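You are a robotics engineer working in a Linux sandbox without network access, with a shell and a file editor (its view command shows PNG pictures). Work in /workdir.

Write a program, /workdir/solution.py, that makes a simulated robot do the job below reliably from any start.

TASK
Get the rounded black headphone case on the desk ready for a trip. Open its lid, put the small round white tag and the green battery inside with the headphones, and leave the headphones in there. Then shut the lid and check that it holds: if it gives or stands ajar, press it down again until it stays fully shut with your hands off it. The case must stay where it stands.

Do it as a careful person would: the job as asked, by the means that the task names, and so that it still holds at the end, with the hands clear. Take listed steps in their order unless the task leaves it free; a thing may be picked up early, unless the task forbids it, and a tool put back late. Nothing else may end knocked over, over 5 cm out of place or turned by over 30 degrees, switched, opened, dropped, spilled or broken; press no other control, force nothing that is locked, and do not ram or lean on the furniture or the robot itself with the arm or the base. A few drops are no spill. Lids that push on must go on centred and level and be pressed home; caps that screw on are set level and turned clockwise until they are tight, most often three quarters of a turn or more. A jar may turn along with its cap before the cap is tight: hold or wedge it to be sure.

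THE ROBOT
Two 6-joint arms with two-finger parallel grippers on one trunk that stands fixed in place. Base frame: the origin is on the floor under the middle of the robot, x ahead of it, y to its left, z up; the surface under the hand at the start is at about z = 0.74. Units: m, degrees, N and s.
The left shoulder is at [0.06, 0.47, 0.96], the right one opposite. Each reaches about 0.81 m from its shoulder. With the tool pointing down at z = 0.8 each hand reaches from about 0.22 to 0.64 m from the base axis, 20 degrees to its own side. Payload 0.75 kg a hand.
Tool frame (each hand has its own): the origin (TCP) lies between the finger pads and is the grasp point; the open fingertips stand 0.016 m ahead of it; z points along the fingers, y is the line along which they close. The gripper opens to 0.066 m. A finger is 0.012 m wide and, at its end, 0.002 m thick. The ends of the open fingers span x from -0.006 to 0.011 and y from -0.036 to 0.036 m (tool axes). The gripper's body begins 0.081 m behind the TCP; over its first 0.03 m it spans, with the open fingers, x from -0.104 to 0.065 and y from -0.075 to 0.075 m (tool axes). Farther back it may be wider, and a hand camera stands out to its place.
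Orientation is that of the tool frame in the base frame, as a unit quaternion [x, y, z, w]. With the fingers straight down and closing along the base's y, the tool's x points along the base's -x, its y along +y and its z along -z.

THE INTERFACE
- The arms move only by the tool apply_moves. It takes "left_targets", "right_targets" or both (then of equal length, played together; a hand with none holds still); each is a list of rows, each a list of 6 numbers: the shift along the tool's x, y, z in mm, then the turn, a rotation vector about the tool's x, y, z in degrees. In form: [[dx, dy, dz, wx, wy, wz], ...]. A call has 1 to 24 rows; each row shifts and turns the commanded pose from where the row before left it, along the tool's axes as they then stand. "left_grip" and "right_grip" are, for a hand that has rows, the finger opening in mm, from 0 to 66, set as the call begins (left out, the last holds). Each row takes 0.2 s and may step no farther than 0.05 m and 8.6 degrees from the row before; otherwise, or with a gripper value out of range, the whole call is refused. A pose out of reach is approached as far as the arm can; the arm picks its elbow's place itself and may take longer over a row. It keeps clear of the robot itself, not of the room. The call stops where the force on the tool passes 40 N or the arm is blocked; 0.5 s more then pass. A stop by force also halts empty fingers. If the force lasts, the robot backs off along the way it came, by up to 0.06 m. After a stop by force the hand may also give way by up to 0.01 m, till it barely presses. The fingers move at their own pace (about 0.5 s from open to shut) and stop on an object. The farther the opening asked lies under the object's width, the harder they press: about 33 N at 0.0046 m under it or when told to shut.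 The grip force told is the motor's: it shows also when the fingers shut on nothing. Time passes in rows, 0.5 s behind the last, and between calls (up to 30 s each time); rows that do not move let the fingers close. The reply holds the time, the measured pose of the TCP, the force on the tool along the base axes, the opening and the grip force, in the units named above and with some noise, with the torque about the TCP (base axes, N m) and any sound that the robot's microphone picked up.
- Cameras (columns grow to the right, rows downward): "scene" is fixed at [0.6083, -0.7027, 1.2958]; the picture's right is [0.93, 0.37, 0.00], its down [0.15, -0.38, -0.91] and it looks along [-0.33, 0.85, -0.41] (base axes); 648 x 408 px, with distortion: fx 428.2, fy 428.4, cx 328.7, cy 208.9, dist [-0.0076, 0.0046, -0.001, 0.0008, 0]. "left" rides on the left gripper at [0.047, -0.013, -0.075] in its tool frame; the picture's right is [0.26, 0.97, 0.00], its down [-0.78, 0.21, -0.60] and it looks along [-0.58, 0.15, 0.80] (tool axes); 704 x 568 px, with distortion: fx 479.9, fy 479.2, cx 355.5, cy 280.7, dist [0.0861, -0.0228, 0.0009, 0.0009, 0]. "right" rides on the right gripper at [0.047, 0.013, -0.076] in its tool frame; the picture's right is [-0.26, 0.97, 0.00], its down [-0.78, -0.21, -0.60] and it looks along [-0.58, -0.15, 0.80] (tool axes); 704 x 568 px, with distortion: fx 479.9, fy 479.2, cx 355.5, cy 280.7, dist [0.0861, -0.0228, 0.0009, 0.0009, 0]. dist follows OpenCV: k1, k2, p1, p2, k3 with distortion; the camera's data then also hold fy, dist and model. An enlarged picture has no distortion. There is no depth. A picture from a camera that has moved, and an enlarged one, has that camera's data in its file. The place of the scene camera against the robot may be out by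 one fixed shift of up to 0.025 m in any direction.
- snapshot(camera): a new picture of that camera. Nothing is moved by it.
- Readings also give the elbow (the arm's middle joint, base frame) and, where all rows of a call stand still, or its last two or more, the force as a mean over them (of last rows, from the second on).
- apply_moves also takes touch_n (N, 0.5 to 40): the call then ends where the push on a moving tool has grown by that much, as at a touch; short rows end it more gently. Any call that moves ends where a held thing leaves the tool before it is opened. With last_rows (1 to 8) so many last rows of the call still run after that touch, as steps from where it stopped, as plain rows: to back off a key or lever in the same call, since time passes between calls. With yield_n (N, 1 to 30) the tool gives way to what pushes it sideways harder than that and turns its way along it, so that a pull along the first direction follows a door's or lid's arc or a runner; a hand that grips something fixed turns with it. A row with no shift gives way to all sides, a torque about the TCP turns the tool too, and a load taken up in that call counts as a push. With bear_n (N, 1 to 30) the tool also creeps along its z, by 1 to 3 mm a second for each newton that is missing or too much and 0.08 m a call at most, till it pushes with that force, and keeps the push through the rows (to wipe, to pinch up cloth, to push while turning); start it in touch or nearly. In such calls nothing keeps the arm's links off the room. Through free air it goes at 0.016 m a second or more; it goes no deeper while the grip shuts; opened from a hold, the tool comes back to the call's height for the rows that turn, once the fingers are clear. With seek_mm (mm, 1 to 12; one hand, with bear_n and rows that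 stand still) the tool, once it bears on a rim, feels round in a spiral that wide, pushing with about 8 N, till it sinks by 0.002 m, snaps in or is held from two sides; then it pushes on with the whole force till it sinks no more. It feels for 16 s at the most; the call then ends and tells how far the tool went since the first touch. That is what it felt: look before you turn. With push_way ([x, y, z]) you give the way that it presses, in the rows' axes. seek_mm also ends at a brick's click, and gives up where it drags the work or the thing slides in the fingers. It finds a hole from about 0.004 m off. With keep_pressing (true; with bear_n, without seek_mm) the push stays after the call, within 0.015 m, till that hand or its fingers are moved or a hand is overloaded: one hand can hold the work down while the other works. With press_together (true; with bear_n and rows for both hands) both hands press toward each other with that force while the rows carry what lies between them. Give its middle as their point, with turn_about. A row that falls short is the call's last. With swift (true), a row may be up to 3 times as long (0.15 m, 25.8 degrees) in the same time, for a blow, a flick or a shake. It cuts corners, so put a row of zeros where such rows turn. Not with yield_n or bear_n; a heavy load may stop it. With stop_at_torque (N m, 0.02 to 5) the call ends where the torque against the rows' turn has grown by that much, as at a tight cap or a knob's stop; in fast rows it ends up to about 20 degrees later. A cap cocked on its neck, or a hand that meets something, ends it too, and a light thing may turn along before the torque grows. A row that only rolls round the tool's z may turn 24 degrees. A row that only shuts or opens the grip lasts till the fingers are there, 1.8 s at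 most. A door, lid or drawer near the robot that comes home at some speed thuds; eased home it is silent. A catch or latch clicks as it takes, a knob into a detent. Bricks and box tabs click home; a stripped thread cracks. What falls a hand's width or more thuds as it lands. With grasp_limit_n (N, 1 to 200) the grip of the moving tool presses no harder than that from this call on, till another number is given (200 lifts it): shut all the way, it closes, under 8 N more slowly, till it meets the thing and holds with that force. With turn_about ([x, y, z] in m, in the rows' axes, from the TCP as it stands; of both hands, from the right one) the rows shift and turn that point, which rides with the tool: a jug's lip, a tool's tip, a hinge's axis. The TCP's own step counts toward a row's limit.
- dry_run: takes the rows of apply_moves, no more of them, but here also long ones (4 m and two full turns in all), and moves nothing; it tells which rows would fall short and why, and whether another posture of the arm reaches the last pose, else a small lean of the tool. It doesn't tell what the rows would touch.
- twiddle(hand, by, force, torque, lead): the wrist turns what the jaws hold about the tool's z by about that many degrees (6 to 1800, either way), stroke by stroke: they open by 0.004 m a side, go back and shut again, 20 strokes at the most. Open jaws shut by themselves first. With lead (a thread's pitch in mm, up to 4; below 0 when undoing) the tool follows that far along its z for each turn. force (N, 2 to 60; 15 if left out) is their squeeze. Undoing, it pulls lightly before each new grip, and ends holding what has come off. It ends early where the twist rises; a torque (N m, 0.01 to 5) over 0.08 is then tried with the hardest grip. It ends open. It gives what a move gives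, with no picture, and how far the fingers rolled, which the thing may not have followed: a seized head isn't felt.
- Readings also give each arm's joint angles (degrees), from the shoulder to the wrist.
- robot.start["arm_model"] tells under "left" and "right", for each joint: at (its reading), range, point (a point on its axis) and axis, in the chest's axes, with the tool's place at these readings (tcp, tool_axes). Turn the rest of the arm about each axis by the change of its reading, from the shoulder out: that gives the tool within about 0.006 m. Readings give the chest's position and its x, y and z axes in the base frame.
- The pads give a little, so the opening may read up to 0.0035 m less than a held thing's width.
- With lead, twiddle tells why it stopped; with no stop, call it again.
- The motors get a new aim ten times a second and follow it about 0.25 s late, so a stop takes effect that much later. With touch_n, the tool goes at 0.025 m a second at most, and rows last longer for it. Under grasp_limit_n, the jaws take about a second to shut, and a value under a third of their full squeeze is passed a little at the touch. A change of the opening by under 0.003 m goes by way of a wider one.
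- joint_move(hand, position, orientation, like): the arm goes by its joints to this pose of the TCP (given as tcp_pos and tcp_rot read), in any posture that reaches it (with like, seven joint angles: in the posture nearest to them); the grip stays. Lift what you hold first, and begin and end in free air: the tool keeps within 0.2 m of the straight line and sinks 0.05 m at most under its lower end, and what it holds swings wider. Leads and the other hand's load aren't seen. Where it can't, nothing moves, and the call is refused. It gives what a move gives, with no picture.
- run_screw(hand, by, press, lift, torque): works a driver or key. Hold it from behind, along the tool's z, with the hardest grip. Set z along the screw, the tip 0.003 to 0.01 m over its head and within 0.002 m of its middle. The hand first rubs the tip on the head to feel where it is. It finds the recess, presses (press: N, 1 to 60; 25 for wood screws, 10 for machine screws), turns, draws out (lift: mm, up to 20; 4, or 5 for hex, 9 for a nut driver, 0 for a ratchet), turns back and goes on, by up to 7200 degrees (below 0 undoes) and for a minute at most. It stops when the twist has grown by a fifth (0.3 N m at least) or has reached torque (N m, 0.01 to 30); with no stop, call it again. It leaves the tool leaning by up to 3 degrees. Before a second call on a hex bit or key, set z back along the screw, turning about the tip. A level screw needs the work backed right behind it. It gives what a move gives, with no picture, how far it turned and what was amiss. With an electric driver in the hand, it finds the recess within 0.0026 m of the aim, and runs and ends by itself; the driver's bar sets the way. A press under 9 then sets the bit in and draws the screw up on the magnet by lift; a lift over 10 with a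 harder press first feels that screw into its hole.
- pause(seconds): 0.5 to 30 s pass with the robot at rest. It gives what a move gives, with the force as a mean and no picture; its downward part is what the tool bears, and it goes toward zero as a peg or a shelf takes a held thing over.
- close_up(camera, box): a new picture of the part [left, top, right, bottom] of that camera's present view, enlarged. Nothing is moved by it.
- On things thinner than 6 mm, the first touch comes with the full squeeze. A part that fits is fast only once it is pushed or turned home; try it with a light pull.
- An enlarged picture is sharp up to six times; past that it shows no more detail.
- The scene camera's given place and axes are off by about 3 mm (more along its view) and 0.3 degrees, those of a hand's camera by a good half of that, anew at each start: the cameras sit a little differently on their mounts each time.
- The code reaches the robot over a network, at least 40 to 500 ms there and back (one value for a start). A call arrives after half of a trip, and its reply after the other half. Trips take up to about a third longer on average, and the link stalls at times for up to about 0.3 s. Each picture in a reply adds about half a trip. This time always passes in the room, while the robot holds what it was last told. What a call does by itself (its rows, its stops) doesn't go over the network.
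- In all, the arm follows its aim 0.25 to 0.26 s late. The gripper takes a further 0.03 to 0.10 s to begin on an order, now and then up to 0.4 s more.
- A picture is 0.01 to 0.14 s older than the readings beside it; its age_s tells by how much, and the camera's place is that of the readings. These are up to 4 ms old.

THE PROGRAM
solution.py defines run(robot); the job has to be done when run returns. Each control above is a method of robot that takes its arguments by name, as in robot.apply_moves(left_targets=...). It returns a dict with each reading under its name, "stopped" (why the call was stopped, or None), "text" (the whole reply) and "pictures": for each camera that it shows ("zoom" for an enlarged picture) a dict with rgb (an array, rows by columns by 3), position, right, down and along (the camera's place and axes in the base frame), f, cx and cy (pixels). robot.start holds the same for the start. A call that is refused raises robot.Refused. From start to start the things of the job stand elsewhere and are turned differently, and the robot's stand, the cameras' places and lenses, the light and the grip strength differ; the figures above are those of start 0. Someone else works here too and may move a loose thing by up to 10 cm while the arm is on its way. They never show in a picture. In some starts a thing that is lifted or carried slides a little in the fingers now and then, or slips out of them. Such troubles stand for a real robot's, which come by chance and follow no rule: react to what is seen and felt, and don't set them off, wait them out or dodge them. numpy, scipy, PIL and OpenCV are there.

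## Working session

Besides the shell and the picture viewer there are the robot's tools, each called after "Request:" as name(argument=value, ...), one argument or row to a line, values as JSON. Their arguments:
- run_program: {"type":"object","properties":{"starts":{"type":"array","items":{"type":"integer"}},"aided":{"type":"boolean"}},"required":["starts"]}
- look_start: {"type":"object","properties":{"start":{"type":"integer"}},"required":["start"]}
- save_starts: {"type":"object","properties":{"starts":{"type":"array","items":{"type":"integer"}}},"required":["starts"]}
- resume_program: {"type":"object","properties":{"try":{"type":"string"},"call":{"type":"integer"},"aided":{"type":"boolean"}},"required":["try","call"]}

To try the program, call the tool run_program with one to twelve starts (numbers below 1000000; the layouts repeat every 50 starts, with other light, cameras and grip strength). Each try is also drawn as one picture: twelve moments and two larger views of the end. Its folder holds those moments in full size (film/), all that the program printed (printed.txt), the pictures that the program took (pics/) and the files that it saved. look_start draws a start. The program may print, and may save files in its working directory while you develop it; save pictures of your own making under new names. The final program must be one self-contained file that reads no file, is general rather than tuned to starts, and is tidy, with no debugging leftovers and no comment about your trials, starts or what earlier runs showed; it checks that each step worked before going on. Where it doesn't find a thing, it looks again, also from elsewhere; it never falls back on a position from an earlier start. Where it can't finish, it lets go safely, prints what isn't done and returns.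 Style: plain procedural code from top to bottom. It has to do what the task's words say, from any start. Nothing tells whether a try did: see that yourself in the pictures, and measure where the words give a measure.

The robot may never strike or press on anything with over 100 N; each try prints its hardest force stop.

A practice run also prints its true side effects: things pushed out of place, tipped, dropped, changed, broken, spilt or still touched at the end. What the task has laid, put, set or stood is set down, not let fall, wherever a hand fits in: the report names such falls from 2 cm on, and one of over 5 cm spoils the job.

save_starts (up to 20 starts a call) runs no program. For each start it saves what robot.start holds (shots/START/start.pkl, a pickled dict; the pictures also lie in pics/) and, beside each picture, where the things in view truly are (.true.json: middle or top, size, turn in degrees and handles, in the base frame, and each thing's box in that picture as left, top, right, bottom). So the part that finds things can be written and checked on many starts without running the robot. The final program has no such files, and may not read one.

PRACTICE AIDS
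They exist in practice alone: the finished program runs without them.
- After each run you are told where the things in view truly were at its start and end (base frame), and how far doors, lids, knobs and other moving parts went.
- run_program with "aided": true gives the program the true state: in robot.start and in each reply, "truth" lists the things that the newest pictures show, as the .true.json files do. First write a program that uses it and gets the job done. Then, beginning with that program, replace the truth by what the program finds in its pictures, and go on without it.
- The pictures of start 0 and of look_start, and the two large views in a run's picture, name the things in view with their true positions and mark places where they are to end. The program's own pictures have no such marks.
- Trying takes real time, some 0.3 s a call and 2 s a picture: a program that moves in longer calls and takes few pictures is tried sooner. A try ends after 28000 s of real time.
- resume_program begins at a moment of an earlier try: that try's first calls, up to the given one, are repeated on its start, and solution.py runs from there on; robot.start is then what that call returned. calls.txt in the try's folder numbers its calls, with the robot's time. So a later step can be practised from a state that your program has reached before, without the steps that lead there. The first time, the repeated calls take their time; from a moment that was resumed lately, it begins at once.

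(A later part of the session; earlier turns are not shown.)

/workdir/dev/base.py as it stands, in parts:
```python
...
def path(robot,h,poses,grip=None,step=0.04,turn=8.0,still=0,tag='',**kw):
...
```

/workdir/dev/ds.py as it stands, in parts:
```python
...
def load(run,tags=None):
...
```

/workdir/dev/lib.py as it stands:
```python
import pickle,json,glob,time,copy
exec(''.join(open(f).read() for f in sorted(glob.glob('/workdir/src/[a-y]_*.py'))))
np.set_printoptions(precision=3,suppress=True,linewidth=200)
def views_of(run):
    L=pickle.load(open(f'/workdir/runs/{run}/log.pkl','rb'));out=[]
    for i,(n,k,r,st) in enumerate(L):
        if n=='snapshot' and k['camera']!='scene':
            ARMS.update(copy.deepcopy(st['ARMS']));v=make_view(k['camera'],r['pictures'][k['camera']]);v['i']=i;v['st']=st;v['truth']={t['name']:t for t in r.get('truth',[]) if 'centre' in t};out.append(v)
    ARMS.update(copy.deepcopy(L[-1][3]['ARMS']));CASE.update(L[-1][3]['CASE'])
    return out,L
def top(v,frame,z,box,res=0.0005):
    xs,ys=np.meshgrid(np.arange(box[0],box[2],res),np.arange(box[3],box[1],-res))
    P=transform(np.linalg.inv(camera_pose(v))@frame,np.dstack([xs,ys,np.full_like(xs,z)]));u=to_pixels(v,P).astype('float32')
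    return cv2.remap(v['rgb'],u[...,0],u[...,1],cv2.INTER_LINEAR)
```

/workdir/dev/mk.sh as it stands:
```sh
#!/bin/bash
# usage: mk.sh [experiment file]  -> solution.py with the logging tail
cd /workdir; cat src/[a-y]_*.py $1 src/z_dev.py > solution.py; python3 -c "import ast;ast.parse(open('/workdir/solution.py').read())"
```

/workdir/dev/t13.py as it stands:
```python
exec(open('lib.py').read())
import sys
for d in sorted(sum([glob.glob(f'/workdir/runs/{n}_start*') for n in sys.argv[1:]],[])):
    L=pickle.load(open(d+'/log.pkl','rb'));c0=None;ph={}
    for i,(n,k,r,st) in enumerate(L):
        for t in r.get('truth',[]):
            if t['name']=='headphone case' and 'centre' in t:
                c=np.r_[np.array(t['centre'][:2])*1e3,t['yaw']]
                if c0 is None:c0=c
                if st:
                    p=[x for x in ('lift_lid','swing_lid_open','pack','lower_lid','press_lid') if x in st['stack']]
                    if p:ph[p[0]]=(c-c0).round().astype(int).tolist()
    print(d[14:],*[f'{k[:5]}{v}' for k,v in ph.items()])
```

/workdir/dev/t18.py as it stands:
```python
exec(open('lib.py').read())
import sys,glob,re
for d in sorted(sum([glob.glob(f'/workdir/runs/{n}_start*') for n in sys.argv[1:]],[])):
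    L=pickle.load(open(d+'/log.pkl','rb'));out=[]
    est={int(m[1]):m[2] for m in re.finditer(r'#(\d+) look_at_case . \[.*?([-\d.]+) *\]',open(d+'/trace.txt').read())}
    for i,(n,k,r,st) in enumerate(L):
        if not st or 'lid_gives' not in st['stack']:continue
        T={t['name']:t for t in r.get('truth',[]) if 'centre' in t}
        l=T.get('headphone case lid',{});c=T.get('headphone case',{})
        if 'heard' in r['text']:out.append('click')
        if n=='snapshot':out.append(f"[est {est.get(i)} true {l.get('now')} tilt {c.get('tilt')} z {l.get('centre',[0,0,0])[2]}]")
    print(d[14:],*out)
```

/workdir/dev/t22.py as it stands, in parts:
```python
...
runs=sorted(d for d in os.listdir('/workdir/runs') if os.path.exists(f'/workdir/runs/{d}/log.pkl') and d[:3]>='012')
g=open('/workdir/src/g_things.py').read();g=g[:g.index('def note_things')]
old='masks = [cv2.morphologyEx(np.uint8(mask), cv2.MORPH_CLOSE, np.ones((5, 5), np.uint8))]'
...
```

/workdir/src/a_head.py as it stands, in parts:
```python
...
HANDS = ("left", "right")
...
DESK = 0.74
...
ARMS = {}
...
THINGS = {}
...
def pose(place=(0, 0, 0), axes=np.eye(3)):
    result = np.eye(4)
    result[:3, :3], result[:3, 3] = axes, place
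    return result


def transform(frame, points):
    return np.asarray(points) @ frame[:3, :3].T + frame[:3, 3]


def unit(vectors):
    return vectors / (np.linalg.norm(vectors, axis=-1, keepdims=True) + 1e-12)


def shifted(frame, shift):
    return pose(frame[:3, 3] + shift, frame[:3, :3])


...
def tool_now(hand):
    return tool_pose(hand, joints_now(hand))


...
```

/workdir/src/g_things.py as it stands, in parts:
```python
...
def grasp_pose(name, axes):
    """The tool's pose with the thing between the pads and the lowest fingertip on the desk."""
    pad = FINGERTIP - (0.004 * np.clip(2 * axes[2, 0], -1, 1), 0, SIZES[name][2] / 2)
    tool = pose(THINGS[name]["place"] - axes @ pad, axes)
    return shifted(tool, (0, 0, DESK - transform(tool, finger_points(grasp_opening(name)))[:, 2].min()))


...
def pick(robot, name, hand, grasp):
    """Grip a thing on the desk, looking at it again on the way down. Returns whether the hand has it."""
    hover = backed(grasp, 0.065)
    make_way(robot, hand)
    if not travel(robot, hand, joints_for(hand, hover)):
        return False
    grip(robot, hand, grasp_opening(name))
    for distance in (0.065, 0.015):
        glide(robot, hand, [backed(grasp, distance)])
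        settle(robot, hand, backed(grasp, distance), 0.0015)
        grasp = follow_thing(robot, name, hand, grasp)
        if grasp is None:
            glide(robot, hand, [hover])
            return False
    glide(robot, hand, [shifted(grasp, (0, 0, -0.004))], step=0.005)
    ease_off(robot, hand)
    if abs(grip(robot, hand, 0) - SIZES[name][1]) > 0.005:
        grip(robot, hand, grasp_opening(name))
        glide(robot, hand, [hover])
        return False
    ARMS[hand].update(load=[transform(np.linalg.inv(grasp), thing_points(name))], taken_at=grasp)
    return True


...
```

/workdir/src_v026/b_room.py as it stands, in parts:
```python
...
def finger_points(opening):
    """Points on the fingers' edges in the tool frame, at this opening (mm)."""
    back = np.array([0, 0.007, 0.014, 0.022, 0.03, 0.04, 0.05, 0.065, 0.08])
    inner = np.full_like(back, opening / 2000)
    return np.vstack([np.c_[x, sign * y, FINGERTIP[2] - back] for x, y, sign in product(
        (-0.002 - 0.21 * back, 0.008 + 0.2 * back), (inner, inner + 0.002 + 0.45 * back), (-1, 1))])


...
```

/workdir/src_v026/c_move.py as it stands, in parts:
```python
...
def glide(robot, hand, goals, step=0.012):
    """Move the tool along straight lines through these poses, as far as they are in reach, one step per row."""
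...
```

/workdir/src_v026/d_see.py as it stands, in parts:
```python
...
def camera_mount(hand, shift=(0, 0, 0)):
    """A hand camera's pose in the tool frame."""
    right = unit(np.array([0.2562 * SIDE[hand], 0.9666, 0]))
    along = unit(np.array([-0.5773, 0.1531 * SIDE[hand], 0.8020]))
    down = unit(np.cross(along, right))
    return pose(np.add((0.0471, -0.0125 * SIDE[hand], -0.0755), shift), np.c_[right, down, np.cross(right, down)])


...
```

View /tmp/m.png

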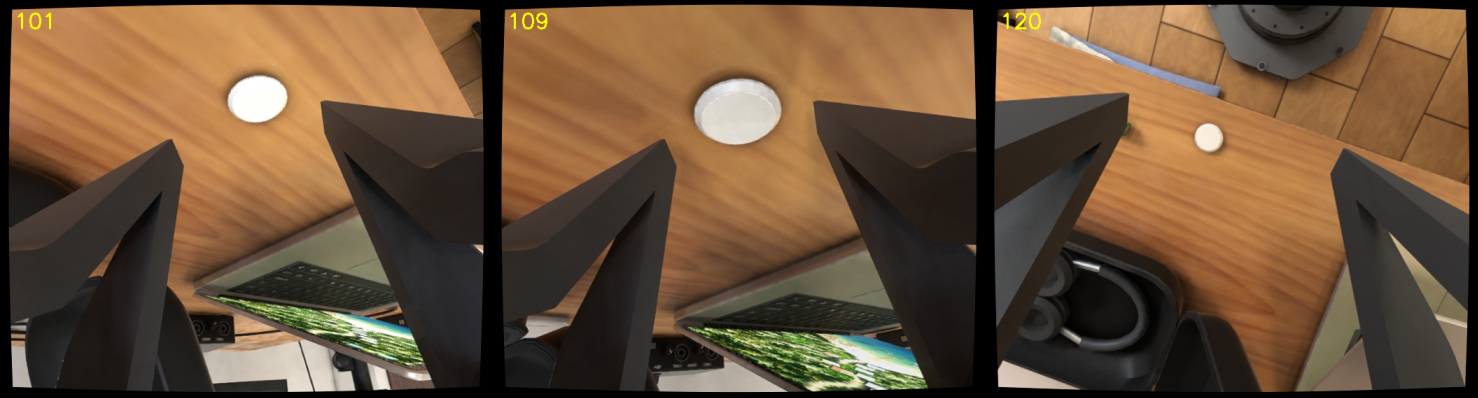

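```bash
cd /workdir/dev; cat > t28.py <<'E'
exec(open('/workdir/dev/lib.py').read())
import sys,os
runs=sorted(d for d in os.listdir('/workdir/runs') if os.path.exists(f'/workdir/runs/{d}/log.pkl') and d[:3]>=sys.argv[1])
def work(run):
    L=pickle.load(open(f'/workdir/runs/{run}/log.pkl','rb'));out=[]
    for i,(n,k,r,st) in enumerate(L):
        if st and 'ease_off' in st['stack'] and 'pick' in st['stack']:
            hand=[h for h in HANDS if h+'_targets' in k][0]
            name='tag' if st['ARMS'][hand]['opening']==45 else 'battery'
            j=max(j for j in range(i) if L[j][0]=='snapshot')
            ARMS.update(copy.deepcopy(L[j][3]['ARMS']));cam=tool_now(hand)@camera_mount(hand,ARMS[hand]['mount']);T0=tool_now(hand)
            ARMS.update(copy.deepcopy(L[i+1][3]['ARMS']));T=tool_now(hand);p=st['THINGS'][name]['place']
            dz=transform(T,finger_points(st['ARMS'][hand]['opening']))[:,2].min()-DESK
            ray=p-cam[:3,3];q=p+ray*dz/ray[2]
            g=grasp_pose.__globals__;THINGS[name]=dict(st['THINGS'][name],place=p);G=grasp_pose(name,T[:3,:3])
            fx=unit(T[:3,0]*(1,1,0));fy=np.cross(fx,(0,0,1))
            e=T[:3,3]-G[:3,3];e2=e-(q-p)
            out.append((name=='tag',hand=='left',np.degrees(np.arcsin(T[2,0])),dz*1e3,e@fx*1e3,e2@fx*1e3,e2@fy*1e3,L[i+1][2][hand+'_finger_gap']*1e3))
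    return out
from multiprocessing import Pool
with Pool(2) as p: A=np.array(sum(p.map(work,runs),[]))
np.set_printoptions(precision=1)
for tag in (1,0):
    B=A[A[:,0]==tag];print('tag',tag,len(B))
    for left in (0,1):
        for lo,hi in ((-50,-18),(-18,-6),(-6,6),(6,18),(18,50)):
            C=B[(B[:,1]==left)&(B[:,2]>=lo)&(B[:,2]<hi)]
            if len(C):print('  left',left,lo,hi,len(C),'dz,e,e2,ey mean',C[:,3:7].mean(0),'sd',C[:,3:7].std(0),'e2 range',C[:,5].min().round(1),C[:,5].max().round(1))
    print(B[np.argsort(-np.abs(B[:,5]))[:6],1:])
E
python3 t28.py 021
```

```text
tag 1 70
  left 0 -50 -18 16 dz,e,e2,ey mean [ 1.2 -2.  -3.2  0.9] sd [1.4 1.7 2.3 2.6] e2 range -9.2 1.2
  left 0 -18 -6 21 dz,e,e2,ey mean [ 0.9 -1.6 -2.2 -0.1] sd [1.4 1.5 2.1 1.7] e2 range -6.4 2.3
  left 0 -6 6 2 dz,e,e2,ey mean [-0.  -3.8 -3.8 -1.3] sd [0.9 2.1 1.7 1.2] e2 range -5.5 -2.1
  left 0 6 18 1 dz,e,e2,ey mean [0.2 0.9 0.9 0.4] sd [0. 0. 0. 0.] e2 range 0.9 0.9
  left 1 -18 -6 16 dz,e,e2,ey mean [ 0.2 -1.  -1.1 -0.6] sd [1.2 1.8 1.8 1.2] e2 range -4.3 2.7
  left 1 6 18 9 dz,e,e2,ey mean [ 0.7 -0.1 -0.3  0.8] sd [1.  0.7 0.7 0.9] e2 range -1.3 0.8
  left 1 18 50 5 dz,e,e2,ey mean [ 1.7 -1.6 -1.7  2.1] sd [0.9 0.9 0.8 1. ] e2 range -2.9 -0.7
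[[  0.  -24.5   5.1  -3.8  -9.2  -0.9   0.1]
 [  0.  -12.7   3.6  -3.8  -6.4  -0.9  25.5]
 [  0.  -24.4   2.2  -3.8  -6.2   1.5  25.2]
 [  0.   -0.6  -0.9  -5.9  -5.5  -2.5  25.6]
 [  0.  -24.5   1.9  -3.2  -5.3   0.2  25.2]
 [  0.  -12.3   4.6  -1.6  -5.   -2.4  25.3]]
tag 0 55
  left 0 -50 -18 10 dz,e,e2,ey mean [ 0.7 -0.2 -0.9 -1. ] sd [0.8 1.2 1.6 3.3] e2 range -2.9 2.6
  left 0 -18 -6 37 dz,e,e2,ey mean [ 1.1 -1.3 -2.   0.5] sd [0.8 1.8 2.  2.6] e2 range -6.0 1.3
  left 0 -6 6 1 dz,e,e2,ey mean [ 2.4 -1.3 -2.5 -0.1] sd [0. 0. 0. 0.] e2 range -2.5 -2.5
  left 1 -50 -18 3 dz,e,e2,ey mean [ 1.5  1.  -0.7  3.4] sd [0.6 2.3 2.6 1.5] e2 range -3.8 2.5
  left 1 -18 -6 4 dz,e,e2,ey mean [-0.4 -1.1 -0.8  1.3] sd [0.4 0.7 0.9 2.4] e2 range -1.9 0.2
[[  0.  -13.    1.9  -4.5  -6.    4.4  12.7]
 [  0.  -12.9   1.   -4.7  -5.4   2.2  12.8]
 [  0.  -12.9   1.   -4.2  -4.9  -0.6  12.5]
 [  0.  -12.7   1.1  -3.8  -4.6  -0.7  12.6]
 [  0.  -12.3   3.6  -1.9  -4.6  -2.2  12.8]
 [  0.  -13.    2.5  -2.7  -4.4  -0.2  12.6]]
```

```bash
cd /workdir; python3 - <<'E'
p='src/g_things.py';s=open(p).read()
old='''    glide(robot, hand, [shifted(grasp, (0, 0, -0.004))], step=0.005)
'''
assert old in s
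s=s.replace(old,'''    short = grasp @ pose((0.002, 0, 0))  # the fingertips skid on a little as they meet the desk
    glide(robot, hand, [shifted(short, (0, 0, -0.004))], step=0.005)
''')
open(p,'w').write(s)
E
dev/mk.sh
```

```text
(no output)
```

Request:
run_program(
  starts=[100,101,103,104,114,115,117,118,119,129],
  aided=true,
)

```text
start 100: the program ran to its end; ended at 464 s after 198 calls; force stops 0; side effects: none; picture: runs/028_start100/film.png
truly, at the start (base frame, m): headphone case lid middle [0.511, -0.031, 0.816], turned to -0.0 degrees (shut 0.0, open 115.0); plastic token middle [0.272, 0.057, 0.742], turned -100.0 degrees; rechargeable battery middle [0.323, -0.023, 0.747], turned -52.0 degrees; headphone case middle [0.51, -0.03, 0.763], turned 0.0 degrees; laptop enter key middle [0.475, 0.287, 0.751], slid to -0.0 (shut 0.0, open 0.001); laptop lid middle [0.44, 0.405, 0.805], turned to 24.4 degrees (shut 0.0, open 130.0)
truly, at the end (base frame, m): headphone case lid middle [0.511, -0.027, 0.816], turned to -0.0 degrees (shut 0.0, open 115.0); laptop lid middle [0.44, 0.405, 0.805], turned to 24.4 degrees (shut 0.0, open 130.0); laptop trackpad middle [0.362, 0.4, 0.751], slid to -0.0 (shut 0.0, open 0.001); drum volume knob middle [0.331, -0.536, 0.804], turned to 180.0 degrees (shut 0.0, open 270.0); left mouse button middle [0.429, -0.452, 0.768], slid to -0.0 (shut 0.0, open 0.001); laptop middle [0.428, 0.404, 0.746], turned 8.0 degrees; computer mouse middle [0.402, -0.466, 0.76], turned -89.0 degrees; drum power switch middle [0.321, -0.569, 0.797], slid to 0.0 (shut 0.0, open 0.016); mouse wheel middle [0.434, -0.466, 0.763], turned to -0.0 degrees (shut 0.0, open 360.0); laptop enter key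 middle [0.475, 0.287, 0.751], slid to -0.0 (shut 0.0, open 0.001); right mouse button middle [0.43, -0.482, 0.767], slid to -0.0 (shut 0.0, open 0.001); kick tune knob middle [0.379, -0.572, 0.8], turned to 135.0 degrees (shut 0.0, open 270.0); kick decay knob middle [0.377, -0.598, 0.798], turned to 150.0 degrees (shut 0.0, open 270.0); drum voice button middle [0.311, -0.613, 0.791], slid to -0.0 (shut 0.0, open 0.002); drum mute button middle [0.339, -0.615, 0.791], slid to -0.0 (shut 0.0, open 0.002); drum delay knob middle [0.5, -0.541, 0.804], turned to 90.0 degrees (shut 0.0, open 270.0)
truly, parts that move: headphone case lid turns from 0 (shut) to 115 (open) degrees: -0 at the start, -0 to 115 on the way, -0 at the end; laptop enter key slides from 0 (shut) to 1 (open) mm: -0 at the start, -0 to -0 on the way, -0 at the end; laptop lid turns from 0 (shut) to 130 (open) degrees: 24.4 at the start, 24.4 to 24.4 on the way, 24.4 at the end; laptop trackpad slides from 0 (shut) to 1 (open) mm: -0 at the start, -0 to -0 on the way, -0 at the end; curved monitor turns from -3 (shut) to 14 (open) degrees: 0 at the start, 0 to 0 on the way, 0 at the end; left mouse button slides from 0 (shut) to 1 (open) mm: -0 at the start, -0 to -0 on the way, -0 at the end; mouse wheel turns from 0 (shut) to 360 (open) degrees: -0 at the start, -0 to -0 on the way, -0 at the end; laptop power key slides from 0 (shut) to 1 (open) mm: -0 at the start, -0 to -0 on the way, -0 at the end
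The tag and the battery are packed and the lid is shut.

start 101: the program ran to its end; ended at 464 s after 241 calls; force stops 0; side effects: none; picture: runs/028_start101/film.png
truly, at the start (base frame, m): headphone case lid middle [0.511, -0.03, 0.816], turned to -0.0 degrees (shut 0.0, open 115.0); plastic token middle [0.396, 0.161, 0.742], turned -102.0 degrees; rechargeable battery middle [0.308, -0.145, 0.747], turned 26.0 degrees; laptop enter key middle [0.475, 0.287, 0.751], slid to -0.0 (shut 0.0, open 0.001)
truly, at the end (base frame, m): headphone case lid middle [0.513, -0.03, 0.816], turned to -0.0 degrees (shut 0.0, open 115.0); laptop lid middle [0.44, 0.405, 0.805], turned to 24.4 degrees (shut 0.0, open 130.0); laptop trackpad middle [0.362, 0.4, 0.751], slid to -0.0 (shut 0.0, open 0.001); drum volume knob middle [0.332, -0.536, 0.804], turned to 180.0 degrees (shut 0.0, open 270.0); laptop middle [0.428, 0.404, 0.746], turned 8.0 degrees; left mouse button middle [0.429, -0.452, 0.768], slid to -0.0 (shut 0.0, open 0.001); computer mouse middle [0.402, -0.466, 0.76], turned -89.0 degrees; laptop enter key middle [0.475, 0.287, 0.751], slid to -0.0 (shut 0.0, open 0.001); drum power switch middle [0.321, -0.569, 0.797], slid to 0.0 (shut 0.0, open 0.016); mouse wheel middle [0.434, -0.465, 0.763], turned to -0.0 degrees (shut 0.0, open 360.0); right mouse button middle [0.43, -0.482, 0.767], slid to -0.0 (shut 0.0, open 0.001); kick tune knob middle [0.379, -0.572, 0.8], turned to 135.0 degrees (shut 0.0, open 270.0); kick decay knob middle [0.378, -0.598, 0.798], turned to 150.0 degrees (shut 0.0, open 270.0); drum voice button middle [0.311, -0.613, 0.791], slid to -0.0 (shut 0.0, open 0.002); drum mute button middle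 [0.339, -0.614, 0.791], slid to -0.0 (shut 0.0, open 0.002); drum delay knob middle [0.501, -0.541, 0.804], turned to 90.0 degrees (shut 0.0, open 270.0)
truly, parts that move: headphone case lid turns from 0 (shut) to 115 (open) degrees: -0 at the start, -0 to 115 on the way, -0 at the end; laptop enter key slides from 0 (shut) to 1 (open) mm: -0 at the start, -0 to -0 on the way, -0 at the end; laptop lid turns from 0 (shut) to 130 (open) degrees: 24.4 at the start, 24.4 to 24.4 on the way, 24.4 at the end; laptop trackpad slides from 0 (shut) to 1 (open) mm: -0 at the start, -0 to -0 on the way, -0 at the end; curved monitor turns from -3 (shut) to 14 (open) degrees: 0 at the start, 0 to 0 on the way, 0 at the end; left mouse button slides from 0 (shut) to 1 (open) mm: -0 at the start, -0 to -0 on the way, -0 at the end; laptop space bar slides from 0 (shut) to 1 (open) mm: -0 at the start, -0 to -0 on the way, -0 at the end; laptop power key slides from 0 (shut) to 1 (open) mm: -0 at the start, -0 to -0 on the way, -0 at the end
The tag and the battery are packed and the lid is shut.

start 103: the program ran to its end; ended at 405 s after 207 calls; force stops 0; side effects: none; picture: runs/028_start103/film.png
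truly, at the start (base frame, m): headphone case lid middle [0.511, 0.02, 0.816], turned to -0.0 degrees (shut 0.0, open 115.0); plastic token middle [0.447, 0.228, 0.742], turned -140.0 degrees; rechargeable battery middle [0.289, -0.082, 0.747], turned -47.0 degrees; curved monitor middle [0.715, 0.08, 1.043], turned to 0.0 degrees (shut -3.0, open 14.0); headphone case middle [0.51, 0.02, 0.763], turned 0.0 degrees
truly, at the end (base frame, m): headphone case lid middle [0.514, 0.021, 0.816], turned to -0.0 degrees (shut 0.0, open 115.0); drum volume knob middle [0.332, -0.486, 0.804], turned to 180.0 degrees (shut 0.0, open 270.0); drum power switch middle [0.321, -0.519, 0.797], slid to 0.0 (shut 0.0, open 0.016); laptop lid middle [0.44, 0.455, 0.805], turned to 24.4 degrees (shut 0.0, open 130.0); left mouse button middle [0.429, -0.402, 0.768], slid to -0.0 (shut 0.0, open 0.001); drum accent knob middle [0.425, -0.486, 0.804], turned to 90.0 degrees (shut 0.0, open 270.0); computer mouse middle [0.402, -0.416, 0.76], turned -89.0 degrees; laptop trackpad middle [0.362, 0.45, 0.751], slid to -0.0 (shut 0.0, open 0.001); mouse wheel middle [0.434, -0.415, 0.763], turned to -0.0 degrees (shut 0.0, open 360.0); right mouse button middle [0.43, -0.432, 0.767], slid to -0.0 (shut 0.0, open 0.001); drum reverb knob middle [0.463, -0.488, 0.804], turned to 90.0 degrees (shut 0.0, open 270.0); kick decay knob middle [0.378, -0.548, 0.798], turned to 150.0 degrees (shut 0.0, open 270.0); drum voice button middle [0.311, -0.563, 0.791], slid to -0.0 (shut 0.0, open 0.002); drum mute button middle [0.339, -0.564, 0.791], slid to -0.0 (shut 0.0, open 0.002); laptop middle [0.428, 0.454, 0.746], turned 8.0 degrees; kick pan knob middle [0.376, -0.573, 0.796], turned to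 135.0 degrees (shut 0.0, open 270.0)
truly, parts that move: headphone case lid turns from 0 (shut) to 115 (open) degrees: -0 at the start, -0 to 115 on the way, -0 at the end; curved monitor turns from -3 (shut) to 14 (open) degrees: 0 at the start, 0 to 0 on the way, 0 at the end; laptop lid turns from 0 (shut) to 130 (open) degrees: 24.4 at the start, 24.4 to 24.4 on the way, 24.4 at the end; laptop trackpad slides from 0 (shut) to 1 (open) mm: -0 at the start, -0 to -0 on the way, -0 at the end; laptop enter key slides from 0 (shut) to 1 (open) mm: -0 at the start, -0 to -0 on the way, -0 at the end; laptop space bar slides from 0 (shut) to 1 (open) mm: -0 at the start, -0 to -0 on the way, -0 at the end; laptop power key slides from 0 (shut) to 1 (open) mm: -0 at the start, -0 to -0 on the way, -0 at the end; interface line knob turns from 0 (shut) to 270 (open) degrees: 100 at the start, 100 to 100 on the way, 100 at the end
The tag and the battery are packed and the lid is shut.

start 104: the program ran to its end; ended at 415 s after 218 calls; force stops 0; side effects: none; picture: runs/028_start104/film.png
truly, at the start (base frame, m): headphone case lid middle [0.561, 0.02, 0.816], turned to -0.0 degrees (shut 0.0, open 115.0); plastic token middle [0.413, 0.111, 0.742], turned -132.0 degrees; rechargeable battery middle [0.475, -0.175, 0.747], turned 39.0 degrees
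truly, at the end (base frame, m): headphone case lid middle [0.559, 0.021, 0.816], turned to -0.0 degrees (shut 0.0, open 115.0); drum volume knob middle [0.382, -0.486, 0.804], turned to 180.0 degrees (shut 0.0, open 270.0); drum power switch middle [0.371, -0.519, 0.797], slid to 0.0 (shut 0.0, open 0.016); drum swing knob middle [0.437, -0.483, 0.804], turned to 90.0 degrees (shut 0.0, open 270.0); laptop trackpad middle [0.412, 0.45, 0.751], slid to -0.0 (shut 0.0, open 0.001); laptop lid middle [0.49, 0.455, 0.805], turned to 24.4 degrees (shut 0.0, open 130.0); kick tune knob middle [0.429, -0.522, 0.8], turned to 135.0 degrees (shut 0.0, open 270.0); computer mouse middle [0.452, -0.416, 0.76], turned -89.0 degrees; left mouse button middle [0.479, -0.402, 0.768], slid to -0.0 (shut 0.0, open 0.001); drum accent knob middle [0.475, -0.486, 0.804], turned to 90.0 degrees (shut 0.0, open 270.0); drum voice button middle [0.361, -0.563, 0.791], slid to -0.0 (shut 0.0, open 0.002); right mouse button middle [0.48, -0.432, 0.767], slid to -0.0 (shut 0.0, open 0.001); mouse wheel middle [0.484, -0.415, 0.763], turned to -0.0 degrees (shut 0.0, open 360.0); snare tune knob middle [0.458, -0.524, 0.8], turned to 135.0 degrees (shut 0.0, open 270.0); kick decay knob middle [0.428, -0.548, 0.798], turned to 150.0 degrees (shut 0.0, open 270.0); drum mute button middle [0.389, -0.564, 0.791], slid to -0.0 (shut 0.0, open 0.002)
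truly, parts that move: headphone case lid turns from 0 (shut) to 115 (open) degrees: -0 at the start, -0 to 115 on the way, -0 at the end; laptop trackpad slides from 0 (shut) to 1 (open) mm: -0 at the start, -0 to -0 on the way, -0 at the end; laptop lid turns from 0 (shut) to 130 (open) degrees: 24.4 at the start, 24.4 to 24.4 on the way, 24.4 at the end; laptop enter key slides from 0 (shut) to 1 (open) mm: -0 at the start, -0 to -0 on the way, -0 at the end; curved monitor turns from -3 (shut) to 14 (open) degrees: 0 at the start, 0 to 0 on the way, 0 at the end; left mouse button slides from 0 (shut) to 1 (open) mm: -0 at the start, -0 to -0 on the way, -0 at the end; right mouse button slides from 0 (shut) to 1 (open) mm: -0 at the start, -0 to -0 on the way, -0 at the end; drum swing knob turns from 0 (shut) to 270 (open) degrees: 90 at the start, 90 to 90 on the way, 90 at the end
The tag and the battery are packed and the lid is shut.

start 114: the program ran to its end; ended at 363 s after 206 calls; force stops 0; side effects: none; picture: runs/028_start114/film.png
truly, at the start (base frame, m): headphone case lid middle [0.511, 0.019, 0.816], turned to -0.0 degrees (shut 0.0, open 115.0); plastic token middle [0.447, 0.173, 0.742], turned 108.0 degrees; rechargeable battery middle [0.31, 0.071, 0.747], turned -93.0 degrees; laptop lid middle [0.44, 0.455, 0.805], turned to 24.4 degrees (shut 0.0, open 130.0); laptop enter key middle [0.475, 0.337, 0.751], slid to -0.0 (shut 0.0, open 0.001); headphone case middle [0.51, 0.02, 0.763], turned 0.0 degrees; laptop trackpad middle [0.362, 0.45, 0.751], slid to -0.0 (shut 0.0, open 0.001); curved monitor middle [0.715, 0.079, 1.043], turned to 0.0 degrees (shut -3.0, open 14.0)
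truly, at the end (base frame, m): headphone case lid middle [0.513, 0.017, 0.816], turned to -0.0 degrees (shut 0.0, open 115.0); drum volume knob middle [0.331, -0.486, 0.804], turned to 180.0 degrees (shut 0.0, open 270.0); drum power switch middle [0.321, -0.519, 0.797], slid to 0.0 (shut 0.0, open 0.016); laptop lid middle [0.44, 0.455, 0.805], turned to 24.4 degrees (shut 0.0, open 130.0); left mouse button middle [0.429, -0.402, 0.768], slid to -0.0 (shut 0.0, open 0.001); drum accent knob middle [0.425, -0.486, 0.804], turned to 90.0 degrees (shut 0.0, open 270.0); computer mouse middle [0.402, -0.416, 0.76], turned -89.0 degrees; laptop trackpad middle [0.362, 0.45, 0.751], slid to -0.0 (shut 0.0, open 0.001); mouse wheel middle [0.434, -0.416, 0.763], turned to -0.0 degrees (shut 0.0, open 360.0); right mouse button middle [0.43, -0.432, 0.767], slid to -0.0 (shut 0.0, open 0.001); kick decay knob middle [0.377, -0.548, 0.798], turned to 150.0 degrees (shut 0.0, open 270.0); drum voice button middle [0.311, -0.563, 0.791], slid to -0.0 (shut 0.0, open 0.002); drum reverb knob middle [0.463, -0.488, 0.804], turned to 90.0 degrees (shut 0.0, open 270.0); drum mute button middle [0.339, -0.565, 0.791], slid to -0.0 (shut 0.0, open 0.002); laptop space bar middle [0.43, 0.454, 0.751], slid to -0.0 (shut 0.0, open 0.001); laptop middle [0.428, 0.454, 0.746], turned 8.0 degrees
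truly, parts that move: headphone case lid turns from 0 (shut) to 115 (open) degrees: -0 at the start, -0 to 115 on the way, -0 at the end; laptop lid turns from 0 (shut) to 130 (open) degrees: 24.4 at the start, 24.4 to 24.4 on the way, 24.4 at the end; laptop enter key slides from 0 (shut) to 1 (open) mm: -0 at the start, -0 to -0 on the way, -0 at the end; laptop trackpad slides from 0 (shut) to 1 (open) mm: -0 at the start, -0 to -0 on the way, -0 at the end; curved monitor turns from -3 (shut) to 14 (open) degrees: 0 at the start, 0 to 0 on the way, 0 at the end; laptop space bar slides from 0 (shut) to 1 (open) mm: -0 at the start, -0 to -0 on the way, -0 at the end; left mouse button slides from 0 (shut) to 1 (open) mm: -0 at the start, -0 to -0 on the way, -0 at the end; mouse wheel turns from 0 (shut) to 360 (open) degrees: -0 at the start, -0 to -0 on the way, -0 at the end
The tag and the battery are packed and the lid is shut.

start 115: the program ran to its end; ended at 526 s after 259 calls; force stops 0; side effects: none; picture: runs/028_start115/film.png
truly, at the start (base frame, m): headphone case lid middle [0.511, 0.02, 0.816], turned to -0.0 degrees (shut 0.0, open 115.0); plastic token middle [0.418, 0.165, 0.742], turned 167.0 degrees; rechargeable battery middle [0.303, 0.037, 0.747], turned -30.0 degrees; curved monitor middle [0.715, 0.08, 1.043], turned to 0.0 degrees (shut -3.0, open 14.0); laptop enter key middle [0.475, 0.337, 0.751], slid to -0.0 (shut 0.0, open 0.001); headphone case middle [0.51, 0.02, 0.763], turned 0.0 degrees; laptop lid middle [0.44, 0.455, 0.805], turned to 24.4 degrees (shut 0.0, open 130.0)
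truly, at the end (base frame, m): headphone case lid middle [0.511, 0.019, 0.816], turned to -0.0 degrees (shut 0.0, open 115.0); drum volume knob middle [0.332, -0.486, 0.804], turned to 180.0 degrees (shut 0.0, open 270.0); drum power switch middle [0.321, -0.519, 0.797], slid to 0.0 (shut 0.0, open 0.016); laptop lid middle [0.44, 0.455, 0.805], turned to 24.4 degrees (shut 0.0, open 130.0); left mouse button middle [0.429, -0.402, 0.768], slid to -0.0 (shut 0.0, open 0.001); computer mouse middle [0.402, -0.416, 0.76], turned -89.0 degrees; laptop trackpad middle [0.362, 0.45, 0.751], slid to -0.0 (shut 0.0, open 0.001); kick tune knob middle [0.379, -0.522, 0.8], turned to 135.0 degrees (shut 0.0, open 270.0); mouse wheel middle [0.434, -0.415, 0.763], turned to -0.0 degrees (shut 0.0, open 360.0); right mouse button middle [0.43, -0.432, 0.767], slid to -0.0 (shut 0.0, open 0.001); drum reverb knob middle [0.463, -0.488, 0.804], turned to 90.0 degrees (shut 0.0, open 270.0); kick decay knob middle [0.378, -0.548, 0.798], turned to 150.0 degrees (shut 0.0, open 270.0); drum voice button middle [0.311, -0.563, 0.791], slid to -0.0 (shut 0.0, open 0.002); drum mute button middle [0.339, -0.564, 0.791], slid to -0.0 (shut 0.0, open 0.002); laptop enter key middle [0.475, 0.337, 0.751], slid to -0.0 (shut 0.0, open 0.001); laptop space bar middle [0.43, 0.454, 0.751], slid to -0.0 (shut 0.0, open 0.001)
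truly, parts that move: headphone case lid turns from 0 (shut) to 115 (open) degrees: -0 at the start, -0 to 115 on the way, -0 at the end; curved monitor turns from -3 (shut) to 14 (open) degrees: 0 at the start, 0 to 0 on the way, 0 at the end; laptop enter key slides from 0 (shut) to 1 (open) mm: -0 at the start, -0 to -0 on the way, -0 at the end; laptop lid turns from 0 (shut) to 130 (open) degrees: 24.4 at the start, 24.4 to 24.4 on the way, 24.4 at the end; laptop trackpad slides from 0 (shut) to 1 (open) mm: -0 at the start, -0 to -0 on the way, -0 at the end; laptop space bar slides from 0 (shut) to 1 (open) mm: -0 at the start, -0 to -0 on the way, -0 at the end; left mouse button slides from 0 (shut) to 1 (open) mm: -0 at the start, -0 to -0 on the way, -0 at the end; mouse wheel turns from 0 (shut) to 360 (open) degrees: -0 at the start, -0 to -0 on the way, -0 at the end
The tag and the battery are packed and the lid is shut.

start 117: the program ran to its end; ended at 440 s after 199 calls; force stops 0; side effects: none; picture: runs/028_start117/film.png
truly, at the start (base frame, m): headphone case lid middle [0.561, -0.081, 0.816], turned to -0.0 degrees (shut 0.0, open 115.0); plastic token middle [0.44, 0.124, 0.742], turned -88.0 degrees; rechargeable battery middle [0.358, -0.097, 0.747], turned 172.0 degrees; headphone case middle [0.56, -0.08, 0.763], turned 0.0 degrees; laptop lid middle [0.49, 0.355, 0.805], turned to 24.4 degrees (shut 0.0, open 130.0)
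truly, at the end (base frame, m): headphone case lid middle [0.561, -0.079, 0.816], turned to -0.0 degrees (shut 0.0, open 115.0); laptop lid middle [0.49, 0.355, 0.805], turned to 24.4 degrees (shut 0.0, open 130.0); laptop trackpad middle [0.412, 0.35, 0.751], slid to -0.0 (shut 0.0, open 0.001); laptop middle [0.478, 0.354, 0.746], turned 8.0 degrees; drum volume knob middle [0.381, -0.586, 0.804], turned to 180.0 degrees (shut 0.0, open 270.0); left mouse button middle [0.479, -0.502, 0.768], slid to -0.0 (shut 0.0, open 0.001); laptop enter key middle [0.525, 0.237, 0.751], slid to -0.0 (shut 0.0, open 0.001); computer mouse middle [0.452, -0.516, 0.76], turned -89.0 degrees; drum power switch middle [0.371, -0.619, 0.797], slid to 0.0 (shut 0.0, open 0.016); mouse wheel middle [0.484, -0.516, 0.763], turned to -0.0 degrees (shut 0.0, open 360.0); right mouse button middle [0.479, -0.532, 0.767], slid to -0.0 (shut 0.0, open 0.001)
truly, parts that move: headphone case lid turns from 0 (shut) to 115 (open) degrees: -0 at the start, -0 to 115 on the way, -0 at the end; laptop lid turns from 0 (shut) to 130 (open) degrees: 24.4 at the start, 24.4 to 24.4 on the way, 24.4 at the end; laptop trackpad slides from 0 (shut) to 1 (open) mm: -0 at the start, -0 to -0 on the way, -0 at the end; laptop enter key slides from 0 (shut) to 1 (open) mm: -0 at the start, -0 to -0 on the way, -0 at the end; curved monitor turns from -3 (shut) to 14 (open) degrees: 0 at the start, 0 to 0 on the way, 0 at the end; left mouse button slides from 0 (shut) to 1 (open) mm: -0 at the start, -0 to -0 on the way, -0 at the end; laptop space bar slides from 0 (shut) to 1 (open) mm: -0 at the start, -0 to -0 on the way, -0 at the end; interface line knob turns from 0 (shut) to 270 (open) degrees: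 100 at the start, 100 to 100 on the way, 100 at the end
The tag and the battery are packed and the lid is shut.

start 118: the program ran to its end; ended at 696 s after 323 calls; force stops 0; side effects: none; picture: runs/028_start118/film.png
truly, at the start (base frame, m): headphone case lid middle [0.511, 0.019, 0.816], turned to -0.0 degrees (shut 0.0, open 115.0); plastic token middle [0.441, 0.225, 0.742], turned 122.0 degrees; rechargeable battery middle [0.389, -0.127, 0.747], turned -89.0 degrees; headphone case middle [0.51, 0.02, 0.763], turned 0.0 degrees
truly, at the end (base frame, m): headphone case lid middle [0.526, 0.031, 0.816], turned to -0.0 degrees (shut 0.0, open 115.0); drum volume knob middle [0.333, -0.481, 0.804], turned to 180.0 degrees (shut 0.0, open 270.0); drum swing knob middle [0.388, -0.479, 0.804], turned to 90.0 degrees (shut 0.0, open 270.0); drum power switch middle [0.322, -0.514, 0.797], slid to 0.0 (shut 0.0, open 0.016); laptop lid middle [0.44, 0.455, 0.805], turned to 24.4 degrees (shut 0.0, open 130.0); laptop trackpad middle [0.362, 0.45, 0.751], slid to -0.0 (shut 0.0, open 0.001); left mouse button middle [0.431, -0.398, 0.768], slid to -0.0 (shut 0.0, open 0.001); drum accent knob middle [0.426, -0.482, 0.804], turned to 90.0 degrees (shut 0.0, open 270.0); computer mouse middle [0.404, -0.412, 0.76], turned -90.0 degrees; mouse wheel middle [0.436, -0.412, 0.763], turned to -0.0 degrees (shut 0.0, open 360.0); right mouse button middle [0.431, -0.429, 0.767], slid to -0.0 (shut 0.0, open 0.001); drum voice button middle [0.312, -0.558, 0.791], slid to -0.0 (shut 0.0, open 0.002); drum reverb knob middle [0.464, -0.485, 0.804], turned to 90.0 degrees (shut 0.0, open 270.0); laptop enter key middle [0.475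, 0.337, 0.751], slid to -0.0 (shut 0.0, open 0.001); drum mute button middle [0.34, -0.56, 0.791], slid to -0.0 (shut 0.0, open 0.002); laptop space bar middle [0.43, 0.454, 0.751], slid to -0.0 (shut 0.0, open 0.001)
truly, parts that move: headphone case lid turns from 0 (shut) to 115 (open) degrees: -0 at the start, -0 to 115 on the way, -0 at the end; laptop lid turns from 0 (shut) to 130 (open) degrees: 24.4 at the start, 24.4 to 24.4 on the way, 24.4 at the end; laptop trackpad slides from 0 (shut) to 1 (open) mm: -0 at the start, -0 to -0 on the way, -0 at the end; laptop enter key slides from 0 (shut) to 1 (open) mm: -0 at the start, -0 to -0 on the way, -0 at the end; laptop space bar slides from 0 (shut) to 1 (open) mm: -0 at the start, -0 to -0 on the way, -0 at the end; curved monitor turns from -3 (shut) to 14 (open) degrees: 0 at the start, 0 to 0 on the way, 0 at the end; left mouse button slides from 0 (shut) to 1 (open) mm: -0 at the start, -0 to -0 on the way, -0 at the end; mouse wheel turns from 0 (shut) to 360 (open) degrees: -0 at the start, -0 to -0 on the way, -0 at the end
Stopped: the lid does not stay shut
Not done: shut the lid

start 119: the program ran to its end; ended at 473 s after 221 calls; force stops 0; side effects: none; picture: runs/028_start119/film.png
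truly, at the start (base frame, m): headphone case lid middle [0.561, -0.031, 0.816], turned to -0.0 degrees (shut 0.0, open 115.0); plastic token middle [0.463, 0.159, 0.742], turned 167.0 degrees; rechargeable battery middle [0.331, 0.03, 0.747], turned -126.0 degrees
truly, at the end (base frame, m): headphone case lid middle [0.562, -0.028, 0.816], turned to -0.0 degrees (shut 0.0, open 115.0); laptop lid middle [0.49, 0.405, 0.805], turned to 24.4 degrees (shut 0.0, open 130.0); laptop trackpad middle [0.412, 0.4, 0.751], slid to -0.0 (shut 0.0, open 0.001); laptop space bar middle [0.48, 0.404, 0.751], slid to -0.0 (shut 0.0, open 0.001); drum power switch middle [0.371, -0.569, 0.797], slid to 0.0 (shut 0.0, open 0.016); laptop middle [0.478, 0.404, 0.746], turned 8.0 degrees; left mouse button middle [0.479, -0.452, 0.768], slid to -0.0 (shut 0.0, open 0.001); computer mouse middle [0.452, -0.466, 0.76], turned -89.0 degrees; laptop enter key middle [0.525, 0.287, 0.751], slid to -0.0 (shut 0.0, open 0.001); mouse wheel middle [0.484, -0.466, 0.763], turned to -0.0 degrees (shut 0.0, open 360.0); right mouse button middle [0.48, -0.482, 0.767], slid to -0.0 (shut 0.0, open 0.001); drum voice button middle [0.361, -0.613, 0.791], slid to -0.0 (shut 0.0, open 0.002); drum reverb knob middle [0.513, -0.538, 0.804], turned to 90.0 degrees (shut 0.0, open 270.0); drum mute button middle [0.389, -0.615, 0.791], slid to -0.0 (shut 0.0, open 0.002); drum load button middle [0.359, -0.641, 0.788], slid to -0.0 (shut 0.0, open 0.002); drum fill button middle [0.387, -0.642, 0.788], slid to -0.0 (shut 0.0, open 0.002)
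truly, parts that move: headphone case lid turns from 0 (shut) to 115 (open) degrees: -0 at the start, -0 to 115 on the way, -0 at the end; laptop lid turns from 0 (shut) to 130 (open) degrees: 24.4 at the start, 24.4 to 24.4 on the way, 24.4 at the end; laptop trackpad slides from 0 (shut) to 1 (open) mm: -0 at the start, -0 to -0 on the way, -0 at the end; laptop space bar slides from 0 (shut) to 1 (open) mm: -0 at the start, -0 to -0 on the way, -0 at the end; laptop enter key slides from 0 (shut) to 1 (open) mm: -0 at the start, -0 to -0 on the way, -0 at the end; curved monitor turns from -3 (shut) to 14 (open) degrees: 0 at the start, 0 to 0 on the way, 0 at the end; laptop power key slides from 0 (shut) to 1 (open) mm: -0 at the start, -0 to -0 on the way, -0 at the end; interface line knob turns from 0 (shut) to 270 (open) degrees: 100 at the start, 100 to 100 on the way, 100 at the end
The tag and the battery are packed and the lid is shut.

start 129: the program ran to its end; ended at 526 s after 225 calls; force stops 0; side effects: none; picture: runs/028_start129/film.png
truly, at the start (base frame, m): headphone case lid middle [0.561, 0.019, 0.816], turned to -0.0 degrees (shut 0.0, open 115.0); plastic token middle [0.436, 0.075, 0.742], turned 29.0 degrees; rechargeable battery middle [0.368, 0.074, 0.747], turned -89.0 degrees
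truly, at the end (base frame, m): headphone case lid middle [0.563, 0.021, 0.816], turned to -0.0 degrees (shut 0.0, open 115.0); drum swing knob middle [0.437, -0.483, 0.804], turned to 90.0 degrees (shut 0.0, open 270.0); laptop trackpad middle [0.412, 0.45, 0.751], slid to -0.0 (shut 0.0, open 0.001); computer mouse middle [0.452, -0.416, 0.76], turned -89.0 degrees; laptop lid middle [0.49, 0.455, 0.805], turned to 24.4 degrees (shut 0.0, open 130.0); left mouse button middle [0.479, -0.402, 0.768], slid to -0.0 (shut 0.0, open 0.001); drum accent knob middle [0.475, -0.486, 0.804], turned to 90.0 degrees (shut 0.0, open 270.0); drum voice button middle [0.361, -0.563, 0.791], slid to -0.0 (shut 0.0, open 0.002); right mouse button middle [0.48, -0.432, 0.767], slid to -0.0 (shut 0.0, open 0.001); mouse wheel middle [0.484, -0.416, 0.763], turned to -0.0 degrees (shut 0.0, open 360.0); drum load button middle [0.359, -0.591, 0.788], slid to -0.0 (shut 0.0, open 0.002); drum reverb knob middle [0.513, -0.488, 0.804], turned to 90.0 degrees (shut 0.0, open 270.0); clap tune knob middle [0.486, -0.526, 0.8], turned to 135.0 degrees (shut 0.0, open 270.0); drum fill button middle [0.387, -0.592, 0.788], slid to -0.0 (shut 0.0, open 0.002); laptop middle [0.478, 0.454, 0.746], turned 8.0 degrees; laptop enter key middle [0.525, 0.337, 0.751], slid to -0.0 (shut 0.0, open 0.001)
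truly, parts that move: headphone case lid turns from 0 (shut) to 115 (open) degrees: -0 at the start, -0 to 115 on the way, -0 at the end; laptop trackpad slides from 0 (shut) to 1 (open) mm: -0 at the start, -0 to -0 on the way, -0 at the end; laptop lid turns from 0 (shut) to 130 (open) degrees: 24.4 at the start, 24.4 to 24.4 on the way, 24.4 at the end; laptop enter key slides from 0 (shut) to 1 (open) mm: -0 at the start, -0 to -0 on the way, -0 at the end; curved monitor turns from -3 (shut) to 14 (open) degrees: 0 at the start, 0 to 0 on the way, 0 at the end; monitor input button slides from 0 (shut) to 2 (open) mm: -0 at the start, -0 to -0 on the way, -0 at the end; laptop space bar slides from 0 (shut) to 1 (open) mm: -0 at the start, -0 to -0 on the way, -0 at the end; left mouse button slides from 0 (shut) to 1 (open) mm: -0 at the start, -0 to -0 on the way, -0 at the end
The tag and the battery are packed and the lid is shut.
```

```bash
cd /workdir/dev; python3 t13.py 028; python3 t18.py 028; python3 t28.py 028 | head -8; grep -v "solve_cal\|plan_carry\|follow\|grip" ../runs/028_start118/trace.txt | tail -32 | cut -c1-150; python3 - <<'E'
import pickle
L=pickle.load(open('/workdir/runs/028_start118/log.pkl','rb'));last={}
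for i,(n,k,r,st) in enumerate(L):
    for t in r.get('truth',[]):
        if t['name'] in('computer mouse','drum volume knob','mouse pad') and last.get(t['name'])!=t['centre']:
            last[t['name']]=t['centre'];print(i,t['name'],t['centre'],st and st['stack'][-5:-1])
E
```

```text
028_start100 lift_[-3, 0, 0] swing[-2, 2, -1] pack[-2, 2, -1] lower[-2, 2, -1] press[-2, 3, -1]
028_start101 lift_[-2, -1, 0] swing[0, -1, -1] pack[-1, -2, -1] lower[-1, -2, -1] press[0, -2, -1]
028_start103 lift_[-1, -1, 0] swing[2, 0, -2] pack[2, 0, -2] lower[1, -3, -3] press[1, -2, -3]
028_start104 lift_[-6, 1, 1] swing[-3, 3, -1] pack[-3, 3, -1] lower[-4, 0, -2] press[-4, 0, -2]
028_start114 lift_[-2, -1, 0] swing[2, 0, -2] pack[1, 0, -2] lower[0, -5, -4] press[0, -5, -4]
028_start115 lift_[-5, -3, 0] swing[-3, -4, -1] pack[-3, -4, -1] lower[-4, -6, -2] press[-2, -4, -1]
028_start117 lift_[-2, 0, 0] swing[-2, 1, -1] pack[-3, 1, -1] lower[-3, 0, -1] press[-3, 0, -1]
028_start118 lift_[-1, -1, 1] swing[1, 1, -1] pack[1, 1, -1] lower[1, 0, -2] press[12, 10, 4]
028_start119 lift_[-2, 1, 0] swing[-1, 2, -1] pack[-1, 2, -1] lower[-2, 1, -1] press[-2, 2, -1]
028_start129 lift_[-3, -1, 0] swing[-3, -2, -1] pack[-3, -1, -1] lower[-4, -4, -2] press[-2, -1, -1]
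028_start100 [est 1.4 true 1.7 tilt 0 z 0.819]
028_start101 [est 0.7 true 0.6 tilt 2 z 0.82]
028_start103 [est 0.3 true 0.6 tilt 0 z 0.817]
028_start104 [est 0.6 true 0.6 tilt 3 z 0.82]
028_start114 [est 0.6 true 0.6 tilt 3 z 0.821]
028_start115 [est 1.9 true 2.1 tilt 0 z 0.819] [est 1.1 true 0.9 tilt 3 z 0.821]
028_start117 [est 0.8 true 0.6 tilt 3 z 0.821]
028_start118 [est 2.3 true 2.5 tilt 0 z 0.82] [est 3.8 true 4.0 tilt 0 z 0.823] click [est 3.5 true 3.6 tilt 0 z 0.822] click [est 2.7 true 3.0 tilt 0 z 0.821] [est 2.7 true 2.9 tilt 0 z 0.821]
028_start119 [est 0.9 true 0.6 tilt 2 z 0.82]
028_start129 [est 1.9 true 1.8 tilt 0 z 0.819] [est 1.2 true 0.8 tilt 3 z 0.821]
tag 1 16
  left 0 -50 -18 2 dz,e,e2,ey mean [ 1.8 -1.4 -3.4 -1.1] sd [0.1 0.5 0.6 0.2] e2 range -4.0 -2.9
  left 0 -18 -6 1 dz,e,e2,ey mean [ 0.4 -0.7 -1.  -0.7] sd [0. 0. 0. 0.] e2 range -1.0 -1.0
  left 0 -6 6 1 dz,e,e2,ey mean [ 2.2  3.3  2.4 -1.2] sd [0. 0. 0. 0.] e2 range 2.4 2.4
  left 1 -18 -6 7 dz,e,e2,ey mean [ 0.9  1.1  0.4 -0.6] sd [1.1 1.4 1.4 1.6] e2 range -1.4 3.1
  left 1 6 18 3 dz,e,e2,ey mean [ 1.7  0.1 -0.4 -0.1] sd [1.3 0.4 0.7 1.5] e2 range -1.4 0.3
  left 1 18 50 2 dz,e,e2,ey mean [1.  0.7 0.7 2.6] sd [0.7 0.9 0.9 0.5] e2 range -0.2 1.6
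[[  0.  -24.5   1.9  -1.9  -4.   -0.9  25.5]
#52 pick True 0.0257
#65 locate tag (array([-183,  -23]), False)
#65 carry (array([-183,  -23]), False)
#70 look_at_case l [511.   21.8   0.6  -0.2]
#87 look_at_case l [508.8  20.2   1.1  27.2]
#100 look_at_case l [512.1  22.9  -0.3 115.3]
#118 pick True 0.0254
#135 locate tag (array([-2, 24]), np.True_)
#135 carry (array([-2, 24]), np.True_)
#142 pick False 0.0319
#153 locate battery (array([-101, -239]), np.False_)
#153 carry (array([-101, -239]), np.False_)
#167 pick True 0.0131
#189 locate battery (array([-4, 20]), np.True_)
#189 carry (array([-4, 20]), np.True_)
#192 look_at_case l [512.5  23.2  -0.4 115.3]
  [call 203 lower_lid withdraw glide  heard: click ]
#209 look_at_case l [511.8  22.1  -0.9  -0.1]
#225 look_at_case l [512.3  22.   -0.1   2.3]
#232 look_at_case r [514.3  25.3   0.3   0. ]
#246 look_at_case l [515.4  25.    1.7   3.8]
  [call 247 shut_lid lid_gives glide  heard: click ]
#253 look_at_case r [516.   26.9   1.9  -0. ]
#267 look_at_case l [519.4  25.9   2.4   3.5]
  [call 268 shut_lid lid_gives glide  heard: click ]
#274 look_at_case r [519.1  28.    3.   -0. ]
#289 look_at_case l [519.5  28.1   4.1   2.7]
#296 look_at_case r [521.9  30.7   4.8   0. ]
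#311 look_at_case l [523.5  30.3   6.    2.7]
#318 look_at_case r [525.1  33.8   6.7  -0.1]
2 computer mouse [0.402, -0.416, 0.76] ['view_from', 'g', 'travel', 'drive']
8 mouse pad [0.47, -0.454, 0.741] ['view_from', 'g', 'travel', 'drive']
167 mouse pad [0.471, -0.45, 0.741] ['g', 'pick', 'g', 'grip']
```

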